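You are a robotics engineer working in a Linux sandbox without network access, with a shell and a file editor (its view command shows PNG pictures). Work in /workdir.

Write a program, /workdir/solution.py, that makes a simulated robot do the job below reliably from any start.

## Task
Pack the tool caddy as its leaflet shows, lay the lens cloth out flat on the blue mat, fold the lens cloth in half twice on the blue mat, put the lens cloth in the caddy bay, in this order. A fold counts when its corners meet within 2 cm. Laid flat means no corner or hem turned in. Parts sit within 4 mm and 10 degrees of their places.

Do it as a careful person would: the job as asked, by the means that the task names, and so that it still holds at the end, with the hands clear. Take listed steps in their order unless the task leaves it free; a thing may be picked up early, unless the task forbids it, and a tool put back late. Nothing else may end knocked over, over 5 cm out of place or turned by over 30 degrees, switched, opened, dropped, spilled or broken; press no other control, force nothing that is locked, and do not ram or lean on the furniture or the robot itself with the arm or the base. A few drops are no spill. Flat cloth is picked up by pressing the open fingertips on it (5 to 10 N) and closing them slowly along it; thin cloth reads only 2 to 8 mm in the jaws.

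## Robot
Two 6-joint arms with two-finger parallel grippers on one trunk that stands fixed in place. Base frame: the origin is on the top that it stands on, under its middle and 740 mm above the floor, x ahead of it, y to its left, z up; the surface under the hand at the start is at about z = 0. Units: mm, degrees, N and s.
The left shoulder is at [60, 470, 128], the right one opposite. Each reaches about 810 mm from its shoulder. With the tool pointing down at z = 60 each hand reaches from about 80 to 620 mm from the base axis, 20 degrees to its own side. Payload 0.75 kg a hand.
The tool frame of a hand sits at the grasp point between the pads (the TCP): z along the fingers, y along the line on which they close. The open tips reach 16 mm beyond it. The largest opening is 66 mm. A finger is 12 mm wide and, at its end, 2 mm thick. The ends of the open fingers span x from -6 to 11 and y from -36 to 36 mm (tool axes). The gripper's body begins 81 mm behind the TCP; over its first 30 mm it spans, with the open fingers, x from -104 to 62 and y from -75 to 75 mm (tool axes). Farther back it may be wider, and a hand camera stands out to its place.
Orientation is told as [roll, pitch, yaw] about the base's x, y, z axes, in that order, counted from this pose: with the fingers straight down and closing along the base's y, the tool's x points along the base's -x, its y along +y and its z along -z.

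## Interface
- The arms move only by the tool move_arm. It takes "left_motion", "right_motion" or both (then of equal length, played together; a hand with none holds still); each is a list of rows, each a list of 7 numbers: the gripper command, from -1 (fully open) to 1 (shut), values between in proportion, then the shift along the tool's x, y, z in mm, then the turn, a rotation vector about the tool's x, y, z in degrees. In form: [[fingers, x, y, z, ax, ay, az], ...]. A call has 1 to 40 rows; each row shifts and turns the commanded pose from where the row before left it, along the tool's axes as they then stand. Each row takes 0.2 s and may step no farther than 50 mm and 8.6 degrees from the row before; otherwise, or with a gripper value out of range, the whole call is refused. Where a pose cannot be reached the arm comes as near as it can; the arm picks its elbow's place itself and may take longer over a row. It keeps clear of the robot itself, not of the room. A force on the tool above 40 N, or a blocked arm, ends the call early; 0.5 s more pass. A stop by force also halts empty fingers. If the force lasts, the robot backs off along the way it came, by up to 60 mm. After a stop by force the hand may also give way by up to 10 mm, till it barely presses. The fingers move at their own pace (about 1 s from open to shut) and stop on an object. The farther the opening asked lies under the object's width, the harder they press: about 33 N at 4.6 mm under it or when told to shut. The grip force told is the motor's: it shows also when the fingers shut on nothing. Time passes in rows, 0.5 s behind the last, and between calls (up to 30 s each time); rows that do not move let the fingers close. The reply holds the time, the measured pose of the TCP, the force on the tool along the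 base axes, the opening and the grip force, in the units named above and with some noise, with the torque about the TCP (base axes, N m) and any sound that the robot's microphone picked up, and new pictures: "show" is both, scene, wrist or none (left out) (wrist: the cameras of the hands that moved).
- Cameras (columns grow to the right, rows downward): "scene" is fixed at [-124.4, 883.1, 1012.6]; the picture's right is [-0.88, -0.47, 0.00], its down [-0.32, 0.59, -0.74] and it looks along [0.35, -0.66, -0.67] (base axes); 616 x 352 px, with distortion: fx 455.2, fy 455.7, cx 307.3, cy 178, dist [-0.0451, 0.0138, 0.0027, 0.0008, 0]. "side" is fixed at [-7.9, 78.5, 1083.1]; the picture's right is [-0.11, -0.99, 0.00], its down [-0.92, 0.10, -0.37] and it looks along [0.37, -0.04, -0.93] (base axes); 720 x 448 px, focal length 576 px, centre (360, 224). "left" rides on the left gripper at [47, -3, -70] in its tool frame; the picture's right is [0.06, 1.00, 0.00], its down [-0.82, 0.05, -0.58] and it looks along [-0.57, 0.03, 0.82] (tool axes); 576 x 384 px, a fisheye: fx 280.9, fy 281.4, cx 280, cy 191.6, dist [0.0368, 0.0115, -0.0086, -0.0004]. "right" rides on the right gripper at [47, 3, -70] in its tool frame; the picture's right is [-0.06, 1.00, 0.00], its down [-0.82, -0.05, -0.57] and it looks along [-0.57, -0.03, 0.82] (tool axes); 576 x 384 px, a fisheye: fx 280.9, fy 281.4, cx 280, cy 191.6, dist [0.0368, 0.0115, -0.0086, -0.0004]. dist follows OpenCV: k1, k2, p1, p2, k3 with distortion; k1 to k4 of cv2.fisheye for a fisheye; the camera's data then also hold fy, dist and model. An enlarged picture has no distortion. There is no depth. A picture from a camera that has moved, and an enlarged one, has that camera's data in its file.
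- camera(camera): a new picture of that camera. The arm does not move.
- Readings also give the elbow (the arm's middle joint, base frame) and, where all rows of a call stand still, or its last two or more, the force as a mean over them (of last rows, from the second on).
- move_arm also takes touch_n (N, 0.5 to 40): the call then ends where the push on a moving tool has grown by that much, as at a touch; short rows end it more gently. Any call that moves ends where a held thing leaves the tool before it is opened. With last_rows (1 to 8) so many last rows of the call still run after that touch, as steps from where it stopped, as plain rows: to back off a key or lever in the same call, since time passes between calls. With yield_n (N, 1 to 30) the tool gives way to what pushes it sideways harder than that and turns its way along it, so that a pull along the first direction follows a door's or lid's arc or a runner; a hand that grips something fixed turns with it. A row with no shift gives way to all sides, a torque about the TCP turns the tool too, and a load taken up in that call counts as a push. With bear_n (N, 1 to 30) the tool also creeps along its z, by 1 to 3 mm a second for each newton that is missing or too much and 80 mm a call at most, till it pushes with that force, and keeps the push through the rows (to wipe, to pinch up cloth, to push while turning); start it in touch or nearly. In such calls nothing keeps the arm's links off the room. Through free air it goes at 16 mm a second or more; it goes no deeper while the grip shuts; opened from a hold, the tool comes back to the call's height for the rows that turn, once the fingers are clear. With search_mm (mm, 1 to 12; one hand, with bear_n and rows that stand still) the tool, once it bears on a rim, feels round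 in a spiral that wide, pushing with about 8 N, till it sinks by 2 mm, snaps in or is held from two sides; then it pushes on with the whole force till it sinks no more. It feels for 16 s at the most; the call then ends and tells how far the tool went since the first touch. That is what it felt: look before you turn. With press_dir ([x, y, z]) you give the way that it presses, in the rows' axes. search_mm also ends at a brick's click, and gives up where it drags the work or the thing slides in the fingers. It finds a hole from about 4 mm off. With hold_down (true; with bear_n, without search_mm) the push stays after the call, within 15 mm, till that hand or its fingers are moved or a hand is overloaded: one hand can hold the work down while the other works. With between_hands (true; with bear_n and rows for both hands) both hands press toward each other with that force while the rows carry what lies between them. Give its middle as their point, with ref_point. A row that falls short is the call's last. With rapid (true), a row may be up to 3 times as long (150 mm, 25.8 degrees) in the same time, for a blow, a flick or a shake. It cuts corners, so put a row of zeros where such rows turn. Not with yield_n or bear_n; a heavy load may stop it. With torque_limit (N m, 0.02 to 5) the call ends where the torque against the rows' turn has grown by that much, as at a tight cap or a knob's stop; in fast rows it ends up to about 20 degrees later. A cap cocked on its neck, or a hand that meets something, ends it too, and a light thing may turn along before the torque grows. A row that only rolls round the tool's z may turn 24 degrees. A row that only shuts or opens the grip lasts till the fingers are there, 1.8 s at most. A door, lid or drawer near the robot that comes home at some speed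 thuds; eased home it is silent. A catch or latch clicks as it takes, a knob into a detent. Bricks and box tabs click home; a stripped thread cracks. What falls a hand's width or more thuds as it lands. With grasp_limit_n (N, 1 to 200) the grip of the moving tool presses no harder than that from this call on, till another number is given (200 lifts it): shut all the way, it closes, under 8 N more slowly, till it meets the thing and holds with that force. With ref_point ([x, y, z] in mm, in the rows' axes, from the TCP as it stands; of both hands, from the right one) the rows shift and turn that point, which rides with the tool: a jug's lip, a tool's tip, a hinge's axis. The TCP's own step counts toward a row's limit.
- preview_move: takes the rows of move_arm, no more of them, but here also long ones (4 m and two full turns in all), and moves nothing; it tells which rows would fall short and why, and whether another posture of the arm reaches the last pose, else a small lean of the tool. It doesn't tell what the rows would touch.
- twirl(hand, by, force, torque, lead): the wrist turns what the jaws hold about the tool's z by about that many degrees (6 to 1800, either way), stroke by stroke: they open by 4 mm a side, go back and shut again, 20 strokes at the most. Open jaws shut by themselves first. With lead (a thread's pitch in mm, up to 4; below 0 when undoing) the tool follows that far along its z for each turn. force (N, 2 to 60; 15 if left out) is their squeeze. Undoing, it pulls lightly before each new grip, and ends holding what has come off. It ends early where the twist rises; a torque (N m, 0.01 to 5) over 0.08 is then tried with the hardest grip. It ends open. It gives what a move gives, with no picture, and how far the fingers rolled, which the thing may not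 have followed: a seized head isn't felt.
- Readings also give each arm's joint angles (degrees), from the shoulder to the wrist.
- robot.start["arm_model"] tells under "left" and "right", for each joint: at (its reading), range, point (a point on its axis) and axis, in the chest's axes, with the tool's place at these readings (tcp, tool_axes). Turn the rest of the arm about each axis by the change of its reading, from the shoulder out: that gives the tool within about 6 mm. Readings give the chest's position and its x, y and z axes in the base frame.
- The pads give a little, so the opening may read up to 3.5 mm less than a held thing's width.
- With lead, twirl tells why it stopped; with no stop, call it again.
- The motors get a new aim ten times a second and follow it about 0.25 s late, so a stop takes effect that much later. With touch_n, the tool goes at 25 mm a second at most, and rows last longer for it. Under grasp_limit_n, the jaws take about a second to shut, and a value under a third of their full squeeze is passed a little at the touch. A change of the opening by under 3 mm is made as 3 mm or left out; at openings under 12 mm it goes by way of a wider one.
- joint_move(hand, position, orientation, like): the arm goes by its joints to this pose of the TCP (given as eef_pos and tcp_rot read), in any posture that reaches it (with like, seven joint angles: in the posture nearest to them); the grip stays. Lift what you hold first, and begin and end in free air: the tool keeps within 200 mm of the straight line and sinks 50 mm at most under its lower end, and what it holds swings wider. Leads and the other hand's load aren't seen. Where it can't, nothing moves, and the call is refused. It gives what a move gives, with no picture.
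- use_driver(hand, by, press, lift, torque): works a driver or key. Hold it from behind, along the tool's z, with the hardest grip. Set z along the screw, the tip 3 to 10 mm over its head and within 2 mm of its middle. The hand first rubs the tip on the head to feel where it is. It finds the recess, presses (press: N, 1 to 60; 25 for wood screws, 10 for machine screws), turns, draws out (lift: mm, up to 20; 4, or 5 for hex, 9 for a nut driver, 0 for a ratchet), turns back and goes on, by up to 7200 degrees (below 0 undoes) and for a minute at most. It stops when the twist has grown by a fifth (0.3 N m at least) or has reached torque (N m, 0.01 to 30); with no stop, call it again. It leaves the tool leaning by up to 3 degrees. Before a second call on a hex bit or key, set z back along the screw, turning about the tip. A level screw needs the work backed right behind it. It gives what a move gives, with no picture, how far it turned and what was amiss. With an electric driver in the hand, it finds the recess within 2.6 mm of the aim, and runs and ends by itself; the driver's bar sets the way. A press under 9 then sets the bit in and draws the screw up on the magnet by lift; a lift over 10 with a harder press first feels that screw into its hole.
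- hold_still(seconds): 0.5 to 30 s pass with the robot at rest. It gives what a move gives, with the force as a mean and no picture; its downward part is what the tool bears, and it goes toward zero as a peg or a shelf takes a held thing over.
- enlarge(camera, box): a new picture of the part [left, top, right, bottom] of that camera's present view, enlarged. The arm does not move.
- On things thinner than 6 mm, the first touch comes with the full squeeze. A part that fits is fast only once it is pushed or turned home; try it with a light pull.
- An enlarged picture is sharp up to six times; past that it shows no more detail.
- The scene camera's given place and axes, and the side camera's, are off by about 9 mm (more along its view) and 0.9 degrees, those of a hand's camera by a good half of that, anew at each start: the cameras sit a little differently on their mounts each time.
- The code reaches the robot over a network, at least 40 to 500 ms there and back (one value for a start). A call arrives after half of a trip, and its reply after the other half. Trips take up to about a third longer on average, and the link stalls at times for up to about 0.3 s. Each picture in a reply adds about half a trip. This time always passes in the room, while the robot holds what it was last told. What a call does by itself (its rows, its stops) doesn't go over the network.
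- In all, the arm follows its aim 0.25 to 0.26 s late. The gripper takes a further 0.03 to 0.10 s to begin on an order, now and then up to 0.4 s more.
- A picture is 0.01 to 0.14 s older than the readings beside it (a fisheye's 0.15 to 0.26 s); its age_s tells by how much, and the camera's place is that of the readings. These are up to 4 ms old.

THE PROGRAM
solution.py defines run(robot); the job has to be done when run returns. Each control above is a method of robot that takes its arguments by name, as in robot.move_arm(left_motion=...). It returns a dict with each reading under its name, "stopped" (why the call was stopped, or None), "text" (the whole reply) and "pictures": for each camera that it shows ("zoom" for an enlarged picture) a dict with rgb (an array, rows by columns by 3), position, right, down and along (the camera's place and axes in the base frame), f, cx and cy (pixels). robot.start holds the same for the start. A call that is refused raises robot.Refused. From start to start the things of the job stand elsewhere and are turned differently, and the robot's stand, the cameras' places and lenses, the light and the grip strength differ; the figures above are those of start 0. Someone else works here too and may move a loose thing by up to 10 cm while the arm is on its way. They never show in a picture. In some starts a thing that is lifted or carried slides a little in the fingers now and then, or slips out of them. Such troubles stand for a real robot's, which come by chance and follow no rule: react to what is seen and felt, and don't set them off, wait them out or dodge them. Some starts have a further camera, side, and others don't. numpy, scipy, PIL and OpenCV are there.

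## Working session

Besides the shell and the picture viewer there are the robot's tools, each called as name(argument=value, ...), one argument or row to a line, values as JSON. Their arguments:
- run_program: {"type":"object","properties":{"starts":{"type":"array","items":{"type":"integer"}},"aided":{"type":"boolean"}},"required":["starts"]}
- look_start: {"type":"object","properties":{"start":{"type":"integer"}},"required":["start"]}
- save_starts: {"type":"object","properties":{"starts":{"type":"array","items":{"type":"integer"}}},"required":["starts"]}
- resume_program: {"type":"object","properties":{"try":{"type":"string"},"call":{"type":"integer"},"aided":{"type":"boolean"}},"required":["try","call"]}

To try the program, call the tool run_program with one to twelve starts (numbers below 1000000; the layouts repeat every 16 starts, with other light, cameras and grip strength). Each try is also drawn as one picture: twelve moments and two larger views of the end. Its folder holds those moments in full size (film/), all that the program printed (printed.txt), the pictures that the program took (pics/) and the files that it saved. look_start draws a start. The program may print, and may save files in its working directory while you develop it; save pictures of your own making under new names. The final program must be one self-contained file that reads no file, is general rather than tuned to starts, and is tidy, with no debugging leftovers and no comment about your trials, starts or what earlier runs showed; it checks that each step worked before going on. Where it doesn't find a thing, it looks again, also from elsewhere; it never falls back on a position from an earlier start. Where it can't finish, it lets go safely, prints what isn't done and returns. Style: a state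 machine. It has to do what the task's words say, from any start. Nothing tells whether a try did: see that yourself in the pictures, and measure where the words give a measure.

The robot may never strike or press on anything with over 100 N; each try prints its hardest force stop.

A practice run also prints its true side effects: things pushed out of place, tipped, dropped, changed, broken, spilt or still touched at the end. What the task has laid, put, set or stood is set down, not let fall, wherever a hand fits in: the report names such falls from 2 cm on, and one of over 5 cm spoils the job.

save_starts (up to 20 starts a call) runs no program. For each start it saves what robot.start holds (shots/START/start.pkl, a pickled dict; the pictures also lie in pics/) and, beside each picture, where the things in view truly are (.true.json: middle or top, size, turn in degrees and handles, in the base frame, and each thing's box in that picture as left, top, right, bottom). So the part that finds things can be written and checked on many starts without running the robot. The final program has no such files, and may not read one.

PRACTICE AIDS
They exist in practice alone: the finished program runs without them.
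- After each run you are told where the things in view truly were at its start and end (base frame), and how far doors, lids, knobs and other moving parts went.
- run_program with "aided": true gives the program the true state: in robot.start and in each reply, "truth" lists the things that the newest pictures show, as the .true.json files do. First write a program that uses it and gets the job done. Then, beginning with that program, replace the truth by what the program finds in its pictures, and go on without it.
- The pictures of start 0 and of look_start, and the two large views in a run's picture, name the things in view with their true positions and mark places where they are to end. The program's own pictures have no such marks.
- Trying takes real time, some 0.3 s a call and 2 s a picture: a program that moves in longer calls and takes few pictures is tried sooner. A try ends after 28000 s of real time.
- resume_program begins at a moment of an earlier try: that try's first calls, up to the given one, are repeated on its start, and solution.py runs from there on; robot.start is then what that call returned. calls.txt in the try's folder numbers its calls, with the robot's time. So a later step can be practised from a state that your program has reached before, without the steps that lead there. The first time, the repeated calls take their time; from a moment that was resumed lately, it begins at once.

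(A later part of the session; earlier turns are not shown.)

```bash
cd /workdir; ls; wc -l src/*.py dev/*.py
```

```text
aik.py
ba.py
ba2.py
ba3.py
build.py
calls.py
cover.py
crops.py
dev
dry10.py
dryc.py
dryp.py
ed.py
err.py
fake.py
fing.py
fingfit.py
fric.py
fric2.py
fric3.py
fric4.py
geo.py
go.sh
kin.py
lay.py
lib.py
m.py
mont.py
off.py
pdata.py
pic.py
pics
runs
shots
solution.py
src
src_036
start0
t_cal.py
tmp
tune.py
tv.py
z.py
zc.py
   210 src/a_geometry.py
   216 src/b_vision.py
   450 src/c_robot.py
   231 src/d_fixtures.py
   178 src/e_parts.py
   111 src/f_workplace.py
   451 src/g_packing.py
   120 src/h_outline.py
   321 src/i_hands.py
   439 src/j_cloth.py
    26 src/k_main.py
    50 dev/cal1.py
    21 dev/cl1.py
   102 dev/cl10.py
    15 dev/cl2.py
    23 dev/cl3.py
    26 dev/cl4.py
    63 dev/cl5.py
    77 dev/cl6.py
    81 dev/cl7.py
    84 dev/cl8.py
    20 dev/cl9.py
    58 dev/cloth.py
    22 dev/e4b.py
    35 dev/exp.py
     1 dev/from.py
    89 dev/full.py
     1 dev/layouts.py
    48 dev/log.py
     2 dev/p1.py
    28 dev/packlog.py
    80 dev/plan.py
    10 dev/probe.py
     1 dev/why.py
    39 dev/x1.py
    76 dev/x2.py
    72 dev/x3.py
     5 dev/x4.py
    15 dev/x5.py
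     9 dev/x6.py
     4 dev/x7.py
    33 dev/x8.py
    30 dev/x9.py
  3973 total
```

```bash
cd /workdir; cat src/j_cloth.py
```

```text
# ---------------------------------------------------------------- the cloth

class Cloth:
    """The states that lay the cloth out on the mat, fold it twice, and put it in the bay."""

    NEAR_HEM, RIGHT_HEM, FOLDED_HEM = -144.0, -128.0, -37.0     # places on the mat
    DRAPING = ((145, 250), (195, 205), (285, 140))      # x and z of the hands, from where the cloth hangs clear of the caddy
    DRAG = 62.0             # how far the laid cloth is drawn along to smooth it
    FETCHED_HEM = -55.0     # heading of the left hem when the cloth lies between the caddy and the arm's foot
    # How far ahead of the free corners, and to their left, a hem is laid: it springs back, and the carry draws it back.
    FIRST_OVERSHOOT, SECOND_OVERSHOOT = (4.0, 1.0), (6.0, -3.0)

    STACKS, STOW_STACK = (1.5, 0.8, 2.2, 1.5), 4.0

    def __init__(self, place, packing):
        self.place, self.packing = place, packing
        self.left, self.right = place.left, place.right
        self.hands = self.outline = self.pinches = None
        self.tries = Counter()

    def attempt(self, what, most, complaint):
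        self.tries[what] += 1
        if self.tries[what] > most:
            raise Failed(complaint)

    def on_mat(self, x, y, z=MAT_TOP):
        return apply(self.place.mat, (x, y, z))

    @property
    def ahead(self):
        """Heading of the mat's sides that run away from the robot."""
        return yaw_of(self.place.mat)

    # ------------------------------------------------------------ looking

    def trace(self, pictures, middle, reach, height, cell=1.25):
        solids = [self.packing.fixed[-1]] + self.packing.bodies() if height < BAY_FLOOR else self.packing.bodies()
        return Outline(pictures, middle, reach, height, solids, cell)

    def overview(self, middle, height, size=CLOTH, enough=0.98):
        """Looks at the cloth from above with the nearer hand, until all of its outline has been seen."""
        place = self.place
        on_mat = middle[1] > place.caddy[1, 3] + CADDY_HALF[1]
        arm = self.left if on_mat else self.right
        place.make_room(arm, middle)
        arm.set_opening(WIDEST)
        pictures = []
        for distance, ahead in ((170 + size, -28), (130 + size, -18), (80 + size, -8), (50 + size, 6)):
            poses = [gaze(middle, distance, self.ahead + yaw, ahead, slant=30) for yaw in (0, 90, -90, 180)]
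            for pose in sorted(poses, key=lambda pose: abs(arm.twist(pose) - arm.joints[5])):
                if not arm.reaches(pose) or hand_gap(pose, WIDEST, place.furniture) < 20:
                    continue
                picture = place.view(arm, pose)
                if on_mat:
                    yellow = blurred(picture.colours["yellow"], 3)
                    place.locator.mat(picture, lambda points: sample(yellow, picture.project(points)) > 0.05)
                pictures.append(picture)
                self.outline = self.trace(pictures, middle, size / 2 + 110, height)
                if self.outline.area > 4000 and (self.outline.in_view > enough or len(pictures) > 2):
                    return self.outline
        raise Failed("the cloth is not where it was put")

    # ------------------------------------------------------------ taking hold

    def take(self):
        """Makes the pinches, each a little deeper if it misses. Tells whether all hands hold the cloth."""
        hands = self.hands
        for number in range(3):
            empty = {arm: pinch for arm, pinch in self.pinches.items() if arm not in hands.holding}
            if not empty:
                break
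            pictures = hands.reach({arm: pinch.station(lift=HOVER) for arm, pinch in empty.items()})
            for arm, pinch in empty.items():
                close = self.trace([pictures[arm]], pinch.anchor, 90, self.outline.height)
                pinch = pinch.fitted(close, number)
                if pinch is None:
                    return False
                empty[arm] = self.pinches[arm] = pinch
            hands.pinch(empty)
        return len(hands.holding) == len(self.pinches)

    def lifts_clear(self, tracks):
        """Lifts the pinched hem, and tells whether no layer has stayed behind on the mat."""
        self.hands.lead(tracks, 16, look=True)
        spots = np.vstack([np.linspace(*(pinch.shifted(inward).anchor for pinch in self.pinches.values()), 12) for inward in (0, 6)])
        return len(self.hands.holding) == 2 and all(cloth_at(self.place.look(arm), spots).sum() < 3 for arm in self.pinches)

    def put_back(self):
        """Lets the cloth go where it was taken."""
        self.hands.lead({arm: [pinch.station(1.0, 6), pinch.station(0.0, 6), pinch.station(0.0, HOVER)]
                         for arm, pinch in self.pinches.items()}, 12)
        self.hands.withdraw()

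    @property
    def facing(self):
        """The sides with which the hands' cameras face each other while they carry a hem ahead of the cloth."""
        return {self.left: 1, self.right: -1}

    @property
    def pinching(self):
        return {arm: pinch.stations for arm, pinch in self.pinches.items()}

    # ------------------------------------------------------------ laying out

    def find(self):
        """Looks over the table for the cloth."""
        place = self.place
        beside_mat = block((-200, 200), (MAT_HALF + 15, 500), (0, 12), 500).placed(place.mat)
        walls = [solid.placed(place.caddy) for solid in ROUND_BAY]
        self.hands = Hands(place, place.furniture + walls + [beside_mat], self.packing.bodies())
        self.right.set_opening(WIDEST)
        pictures = []
        for (x, y), yaw, ahead in self.packing.SURVEY[2:]:
            pictures.append(place.view(self.right, gaze((x, y, 0), 330, yaw, ahead)))
            outline = self.trace(pictures, (350, place.right_edge + 350), 420, LAYER, cell=4.0)
            if outline.area > 12000 and outline.in_view > 0.6:
                self.overview(outline.middle, LAYER, enough=0.9)
                return self.fetch
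        raise Failed("the cloth was not found")

    def fetch(self):
        """Slides the cloth by its left hem round the arm's foot, until the left hand reaches that hem's near corner."""
        self.attempt("fetch", 4, "the cloth could not be brought within reach of both hands")
        place, hands, arm = self.place, self.hands, self.right
        foot = arm.shoulder * (1, 1, 0)
        corner = self.outline.corner(-25, -1)
        spots = (np.array([length, -22, 0]) for length in range(45, 200, 5))
        spot = next(spot for spot in spots if np.linalg.norm(apply(corner.pose, spot) - foot) > 190 + 10 * self.tries["fetch"])
        gate = apply(place.caddy, (-CADDY_HALF[0], -CADDY_HALF[1], 0))
        y = self.left.shoulder[1] - 622
        goal = upright(gate[0] - max(50, (y - gate[1] + 12) / np.tan(np.radians(-self.FETCHED_HEM))), y, self.FETCHED_HEM, LAYER)
        start, entry = apply(corner.pose, spot), apply(goal, spot + (95, -12, 0))
        between = (start + entry) / 2 - foot
        route = [(start, yaw_of(corner.pose)), (apply(goal, spot), self.FETCHED_HEM)]
        if start[1] < entry[1]:
            route[1:1] = [(foot + between * max(1, 195 / np.linalg.norm(between)), (route[0][1] + self.FETCHED_HEM) / 2),
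                          (entry, self.FETCHED_HEM)]
        track = [Station(at_height(point, LAYER), way, opening=44, firm=True) for point, way in route]
        if hands.plan({arm: track}) is None:
            raise Failed("the cloth's hem is out of reach")
        hands.slide(arm, track)
        self.overview(apply(goal, (130, -30, 0)), LAYER, enough=0.95)
        return self.lift

    def draping(self, gap):
        """Tracks that hang the cloth in front of the mat by a hem held that wide, and begin to draw it onto the mat."""
        left = min(self.on_mat(0, self.RIGHT_HEM + CLOTH - self.left_stub)[1], self.right.shoulder[1] + 545 + gap)
        return {arm: [Station(np.array([x, y, z]), self.ways[arm]) for x, z in self.DRAPING]
                for arm, y in ((self.left, left), (self.right, left - gap))}

    def stretch(self):
        """Hangs the cloth in front of the mat and draws the held hem straight. Tells how far apart the hands hold it."""
        wanted = gap = min(apart(*(pinch.middle for pinch in self.pinches.values())), CLOTH - 30) - 4
        self.hands.lead(first(self.draping(gap)), 22, look=True)
        while wanted < CLOTH - 22 and wanted - gap < 4:
            wanted += 8
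            self.hands.lead(first(self.draping(wanted)), shifts={arm: np.zeros(3) for arm in self.pinches})
            gap = apart(self.left.tip, self.right.tip)
        return gap - 3

    def rising(self, hem):
        """Tracks that lift the fetched hem, which runs along that heading, and turn it across the robot's front."""
        self.ways = {arm: self.ahead + pinch.way - hem - 90 for arm, pinch in self.pinches.items()}
        gap = min(apart(*(pinch.middle for pinch in self.pinches.values())), CLOTH - 30) - 4
        middle = np.array([self.DRAPING[0][0] + 20, self.left.shoulder[1] - 660, self.DRAPING[0][1]])
        return {arm: [Station(at_height(pinch.middle + (0, 15, 0), 70), pinch.way),
                      Station(middle + self.facing[arm] * gap / 2 * along(100), self.ways[arm] + 10, most_lean=24)]
                for arm, pinch in self.pinches.items()}

    def lift(self):
        """Takes the left hem by its near corner and as far along as the right hand can, and lifts the cloth."""
        self.attempt("lift", 9, "the cloth could not be picked up")
        hands, outline = self.hands, self.outline
        near, far = (at_height(outline.corner(self.FETCHED_HEM + turned, side).point, LAYER / 2)
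                     for turned, side in ((-85, 1), (-70, -1)))
        hem = heading(far - near)
        left = Pinch.on_top(outline, near, -163)
        if left is None or hands.plan({self.left: left.stations}, sides=self.facing) is None:
            return self.fetch
        for share, skew in itertools.product((1.0, 0.85, 0.7)[:1 + self.tries["free hem"]], (0, 20, -20)):
            self.pinches = {self.left: left, self.right: Pinch.on_top(outline, near + share * (far - near), hem - 90 + skew)}
            if self.pinches[self.right] and hands.plan(joined(self.pinching, self.rising(hem)), sides=self.facing) is not None:
                break
        else:
            self.tries["free hem"] += 1
            hands.nudge(outline.inside(far - 25 * along(hem), 30 + 10 * self.tries["free hem"]), 45 * along(hem - 100))
            return self.look_again
        if not self.take():
            self.put_back()
            return self.look_again
        self.left_stub = (self.pinches[self.left].middle - near) @ along(hem) - 25
        hands.lead(self.rising(hem), 26, look=True)
        return self.lay

    def look_again(self):
        self.overview(self.outline.middle, LAYER, enough=0.95)
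        return self.lift

    def laying(self, gap):
        """Tracks that lay the held hem down backward, short of its place; and tracks that then press on it,
        draw the gathered cloth out with the outer fingers, and pull the hem straight and along to its place."""
        down, flat = self.draping(gap), {}
        for arm, pinch in self.pinches.items():
            way, y = self.ways[arm], down[arm][0].point[1]
            end = np.array([self.on_mat(self.NEAR_HEM + CLOTH - 24, 0)[0], y, MAT_TOP + LAYER / 2]) + 16 * along(way)
            pinch = replace(pinch, anchor=end - (self.DRAG, 0, 0), way=way)
            down[arm] += [Station(at_height(pinch.anchor + (ahead, 0, 0), z), way, most_lean=24)
                          for ahead, z in ((-10, 88), (34, 54), (28, 34), (8, 16))]
            flat[arm] = [replace(pinch.station(share), most_lean=24) for share in np.linspace(1, 0, 8)]
            flat[arm] += [replace(flat[arm][-1], point=pinch.middle + (self.DRAG * share, 5 * self.facing[arm], 0),
                                  most_lean=24 + 16 * share ** 2) for share in np.linspace(0, 1, 12)]
        return down, flat

    def lay(self):
        """Lays the hanging cloth out on the mat, and draws it flat."""
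        hands = self.hands
        if hands.plan(joined(*self.laying(CLOTH - 50)), sides=self.facing) is None:
            raise Failed("the mat is out of reach")
        down, flat = self.laying(self.stretch())
        hands.lead(down, 22, look=True)
        hands.wipe(flat, 8.0)
        hands.withdraw()
        return self.inspect

    def inspect(self):
        """Checks that the cloth lies flat: it covers its whole square, right into the corners."""
        outline = self.overview(self.on_mat(self.NEAR_HEM + CLOTH / 2, self.RIGHT_HEM + CLOTH / 2), MAT_TOP + LAYER / 2)
        self.shape = square, half = outline.rectangle((CLOTH / 2 + 1, CLOTH / 2 + 1))
        rim = apply(square, level(np.vstack([rectangle(half, 4.0)[0], grid((-1, 1), (-1, 1)) * half]), 0))
        self.flaw = rim[outline.depth(rim).argmin()]
        self.lacking = -float(outline.depth(self.flaw))
        lenience = self.tries["turn over"] + self.tries["smooth"] / 2
        if self.lacking < 11 + lenience and outline.area > (0.995 - 0.005 * lenience) * CLOTH ** 2:
            return self.fold_once
        return self.smooth if self.lacking < 25 and self.tries["smooth"] < 3 else self.turn_over

    def smooth(self):
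        """Draws the hem out where it falls short of the square, or strokes a turned corner open."""
        self.tries["smooth"] += 1
        outline, square = self.outline, self.shape[0]
        edge = outline.points[np.linalg.norm(outline.points - self.flaw, axis=1).argmin()]
        x, y = np.sign(apply(inverse(square), self.flaw)[:2])
        corner = outline.corner(yaw_of(square) + 90 * (1 + x), x * y, edge)
        blunt = corner is not None and corner.missing > 6 and apart(corner.point, self.flaw) < 25
        if blunt and self.tries["smooth"] % 2:
            self.hands.smooth(Stroke(at_height(corner.point, MAT_TOP), heading(corner.point - edge), 1))
        else:
            self.hands.nudge(outline.inside(edge, 9), (self.flaw - edge) * (1 + 2 / self.lacking))
        return self.inspect

    def draw_left(self, ahead):
        """Draws the cloth away from the caddy by its left hem, that far from the near corner."""
        self.attempt("draw left", 5, "the cloth's hem is out of reach")
        place = self.on_mat(self.NEAR_HEM + ahead, self.RIGHT_HEM + CLOTH + 8 * self.tries["draw left"])
        corner = self.outline.corner(self.ahead, -1)
        start = self.outline.inside(corner.inward(ahead, 0), 14)
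        self.hands.nudge(start, (place - corner.inward(ahead, 0)) * (1, 1, 0))
        return self.inspect

    def turn_over(self):
        """Takes the near hem, which trailed and so lies clean, and lays the cloth out again on its other face."""
        hands, outline = self.hands, self.outline
        corners = {self.left: outline.corner(self.ahead, -1), self.right: outline.corner(self.ahead, 1)}
        if outline.in_view < 0.93 and self.tries["draw left"] < 2:
            return self.draw_left(0)
        way = heading(corners[self.left].point - corners[self.right].point) - 90
        self.pinches = {arm: Pinch.at_edge(at_height(corner.point, MAT_TOP), way, 28, 12 * corner.side, 1.5)
                        for arm, corner in corners.items()}
        self.ways, self.left_stub = dict.fromkeys(corners, self.ahead), 12
        rising = {arm: [Station(at_height(pinch.anchor - 10 * along(way), 70), way)] for arm, pinch in self.pinches.items()}
        far = {arm: self.on_mat(self.NEAR_HEM + CLOTH, self.RIGHT_HEM + CLOTH * (arm is self.left)) for arm in corners}
        over = self.landing(self.pinches, far, 1, (10, 0))[0]
        if hands.plan(joined(self.pinching, rising, self.draping(CLOTH - 28), over)) is None:
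            return self.draw_left(0)
        self.attempt("turn over", 5, "the cloth could not be laid out flat")
        self.tries["smooth"] = 0
        if not self.take():
            self.put_back()
            return self.draw_left(0)
        hands.lead(rising, 16)
        draping = self.draping(self.stretch())
        self.pinches = {arm: replace(pinch, anchor=draping[arm][0].point, way=self.ahead) for arm, pinch in self.pinches.items()}
        far[self.right] = far[self.left] - along(self.ahead + 90) * (apart(*(pinch.anchor for pinch in self.pinches.values())) + 24)
        over = self.landing(self.pinches, far, 1, (10, 0))[0]
        hands.lead(joined(draping, first(over, 2)), 22)
        self.lay_on(far, 1, (10, 0))
        return self.inspect

    # ------------------------------------------------------------ folding

    def landing(self, pinches, corners, layers, overshoot):
        """Tracks that lay the pinched hem onto the free corners and let it go, and strokes that smooth its ends."""
        way = next(iter(pinches.values())).way
        way += wrap(heading(np.subtract(*corners.values())) + 90 - way, 180)
        width = np.linalg.norm(np.subtract(*(pinch.anchor for pinch in pinches.values())))
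        width += sum(abs(pinch.aside) for pinch in pinches.values())
        hem = upright(*np.mean(list(corners.values()), 0)[:2], way) @ upright(*overshoot)
        low, roll = 7 + 2 * layers, 3 * layers
        steps_on = ((-90, 85, roll, 0), (-58, 64, roll, 0), (-20, low + 19, roll, 0), (0, low, roll, 0),
                    (11, low, 20, 22), (16, low + 5, 20, 28), (16, HOVER, 10, 28))
        tracks, strokes = {}, []
        for arm, pinch in pinches.items():
            across, held = pinch.aside - np.sign(pinch.aside) * width / 2, pinch.depth + pinch.draw / 2
            tracks[arm] = [Station(apply(hem, (ahead - held, across, z)), way, *fingers, most_lean=28)
                           for ahead, z, *fingers in steps_on]
            strokes.append(Stroke(apply(hem, (0, across, MAT_TOP)), way, layers))
        return tracks, strokes

    def lay_on(self, corners, layers, overshoot):
        """Lays the hem that the hands carry onto the free corners, and smooths it there."""
        hands = self.hands
        tracks, strokes = self.landing(self.pinches, corners, layers, overshoot)
        hands.lead({arm: track[2:4] for arm, track in tracks.items()}, 14, look=True)
        hands.lead({arm: track[4:] for arm, track in tracks.items()}, 8, look=True)
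        hands.withdraw()
        for stroke in strokes:
            hands.smooth(stroke)
        hands.withdraw()

    def fold_once(self):
        """Takes the right hem by its corners, draws the cloth toward the caddy, and folds it over to the left."""
        self.attempt("fold once", 4, "the cloth could not be folded")
        hands, outline = self.hands, self.outline
        way = yaw_of(outline.rectangle((CLOTH / 2, CLOTH / 2))[0]) + 90
        choices = []
        near_end = (self.on_mat(self.NEAR_HEM, 0) - outline.corner(way, -1).point) @ along(self.ahead)
        for arms in itertools.permutations((self.left, self.right)):
            pinches, free, pull = {}, {}, {}
            for arm, side in zip(arms, (-1, 1)):
                pinch = pinches[arm] = Pinch.at_edge(at_height(outline.corner(way, side).point, MAT_TOP), way, 28, 12 * side, 1.5)
                corner = outline.corner(way + 180, -side).point
                drag = about_z(self.ahead) @ (near_end, (self.on_mat(0, self.FOLDED_HEM) - corner) @ along(self.ahead + 90), 0)
                free[arm] = corner + drag
                places = (pinch.anchor - 10 * along(way), 55), (pinch.anchor + drag + 22 * along(way), 90)
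                pull[arm] = [Station(at_height(point, z), way) for point, z in places]
            tracks = joined({arm: pinch.stations for arm, pinch in pinches.items()}, pull,
                            self.landing(pinches, free, 2, (20, 0))[0])
            choices.append((tracks, pinches, free, pull))
        number = hands.plan(*(choice[0] for choice in choices))
        if number is None:
            return self.draw_left(CLOTH / 2)
        _, self.pinches, self.under, pull = choices[number]
        if not self.take():
            self.put_back()
            return self.inspect
        over = self.landing(self.pinches, self.under, 2, self.FIRST_OVERSHOOT)[0]
        hands.lead(joined(pull, first(over, 2)), 16, look=True)
        aims, self.lower = {}, {}
        for arm, pinch in self.pinches.items():
            side, expected = np.sign(pinch.aside), self.under[arm]
            seen = self.trace([self.place.look(arm)], expected, 100, outline.height).corner(way + 180, -side, expected)
            found = seen is not None and seen.missing < 8 and apart(seen.point, expected) < 45
            self.lower[side] = seen.point if found else expected + 12 * along(way)
            # The less the cloth has followed, the less of it is held in the fingers.
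            aims[arm] = self.lower[side] + (0.6 * (self.lower[side] - expected) @ along(way) - 3.5 * side) * along(way)
        self.lay_on(aims, 2, self.FIRST_OVERSHOOT)
        return self.check_first_fold

    def check_first_fold(self):
        outline = self.overview(self.on_mat(self.NEAR_HEM + CLOTH / 2, self.FOLDED_HEM - CLOTH / 4), MAT_TOP + LAYER)
        self.shape = outline.rectangle((CLOTH / 2, CLOTH / 4), give=10)
        return self.fold_twice

    def fold_twice(self):
        """Takes both layers at the far end and folds them over to the near end."""
        self.attempt("fold twice", 4, "the cloth could not be folded a second time")
        hands, outline = self.hands, self.outline
        way = yaw_of(self.shape[0]) + 180
        corners = {arm: at_height(outline.corner(way, side).point, MAT_TOP) for arm, side in self.facing.items()}
        self.under = {arm: outline.corner(way + 180, -side).point for arm, side in self.facing.items()}
        for stack in (1.5, 0.3):
            self.pinches = {self.left: Pinch.at_edge(corners[self.left], way, 25, 18, self.STACKS[self.tries["fold twice"] - 1], 7),
                            self.right: Pinch.at_edge(corners[self.right], way, 28, -12, stack)}
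            rising = {arm: [Station(at_height(pinch.anchor + ahead * along(way), z), way, 10) for ahead, z in ((22, 40), (60, 74))]
                      for arm, pinch in self.pinches.items()}
            over = self.landing(self.pinches, self.under, 4, self.SECOND_OVERSHOOT)[0]
            if hands.plan(joined(self.pinching, rising, over)) is not None:
                break
        else:
            raise Failed("the folded cloth's far end is out of reach")
        if not self.take() or not self.lifts_clear(first(rising)):
            self.put_back()
            return self.check_first_fold
        hands.lead(joined({arm: track[1:] for arm, track in rising.items()}, first(over, 2)), 16)
        left = along(way - 90)
        near, far = (max(0.0, (point - self.lower[side]) @ left) for point, side in ((self.under[self.left], -1), (corners[self.left], 1)))
        spare = (apart(*self.under.values()) - apart(*(pinch.anchor for pinch in self.pinches.values())) - 30) / 2
        self.lay_on({arm: point + ((far - near) / 2 + spare) * left for arm, point in self.under.items()}, 4, self.SECOND_OVERSHOOT)
        return self.check_second_fold

    def check_second_fold(self):
        middle = self.on_mat(self.NEAR_HEM + CLOTH / 4, self.FOLDED_HEM - CLOTH / 4)
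        self.shape = self.overview(middle, MAT_TOP + 2 * LAYER, CLOTH / 2).rectangle((CLOTH / 4, CLOTH / 4), give=10)
        return self.stow

    # ------------------------------------------------------------ putting away

    def stow(self):
        """Takes the packet by its last fold, which holds all layers, and draws it over the caddy's wall into the bay."""
        self.attempt("stow", 4, "the cloth could not be put in the bay")
        place, hands, arm = self.place, self.hands, self.right
        packet, _ = self.shape
        way = yaw_of(packet) + 180
        spine = self.outline.edge(packet[:3, 3], packet[:3, 0])
        pinch = Pinch.at_edge(at_height(spine, MAT_TOP), way, 16, 0, self.STOW_STACK)
        self.pinches = {arm: pinch}
        wall = apply(place.caddy, (BAY_MIDDLE[0], CADDY_HALF[1], 0))
        end = apply(place.caddy, (BAY_MIDDLE[0], -52, 0))
        route = ((pinch.anchor + (65, -8, 0), 5, 22), (wall + (-12, 69, 0), 18, 30), (wall + (26, 24, 0), 34, 46),
                 (wall + (28, -26, 0), 56, 52), (wall + (15, -86, 0), 79, 46), (end + (8, 35, 0), 87, 34), (end, 92, 18))
        drag = {arm: [Station(at_height(point, z), way - turned, 18, most_lean=max(0, 45 - turned / 2))
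                      for point, turned, z in route]}
        letting_go = {arm: [replace(drag[arm][-1], opening=26), replace(drag[arm][-1], point=at_height(end, 70), opening=26)]}
        if hands.plan(joined(self.pinching, {arm: drag[arm][:-2]})) is None:
            raise Failed("the folded cloth is out of reach")
        place.park(self.left)
        if not self.take():
            self.put_back()
            return self.check_second_fold
        hands.lead(drag, 15, look=True)
        hands.lead(letting_go, 15)
        hands.withdraw()
        return self.square_up

    def square_up(self):
        """Slides the packet's open sides against the walls of the bay, which brings its layers in line."""
        caddy = self.place.caddy
        outline = self.overview(apply(caddy, (*BAY_MIDDLE, 0)), BAY_FLOOR + 3 * LAYER, CLOTH / 2)
        corner = outline.corner(yaw_of(caddy) + 180, 1)
        start = at_height(corner.inward(30, 32), BAY_FLOOR + LAYER)
        self.hands.nudge(start, apply(caddy, (BAY_MIDDLE[0] + BAY_HALF[0] - 19, BAY_HALF[1] - 17, start[2])) - start)
        return self.check_bay

    def check_bay(self):
        self.overview(apply(self.place.caddy, (*BAY_MIDDLE, 0)), BAY_FLOOR + 2 * LAYER, CLOTH / 2)
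        self.place.park(self.right)
        return None
```

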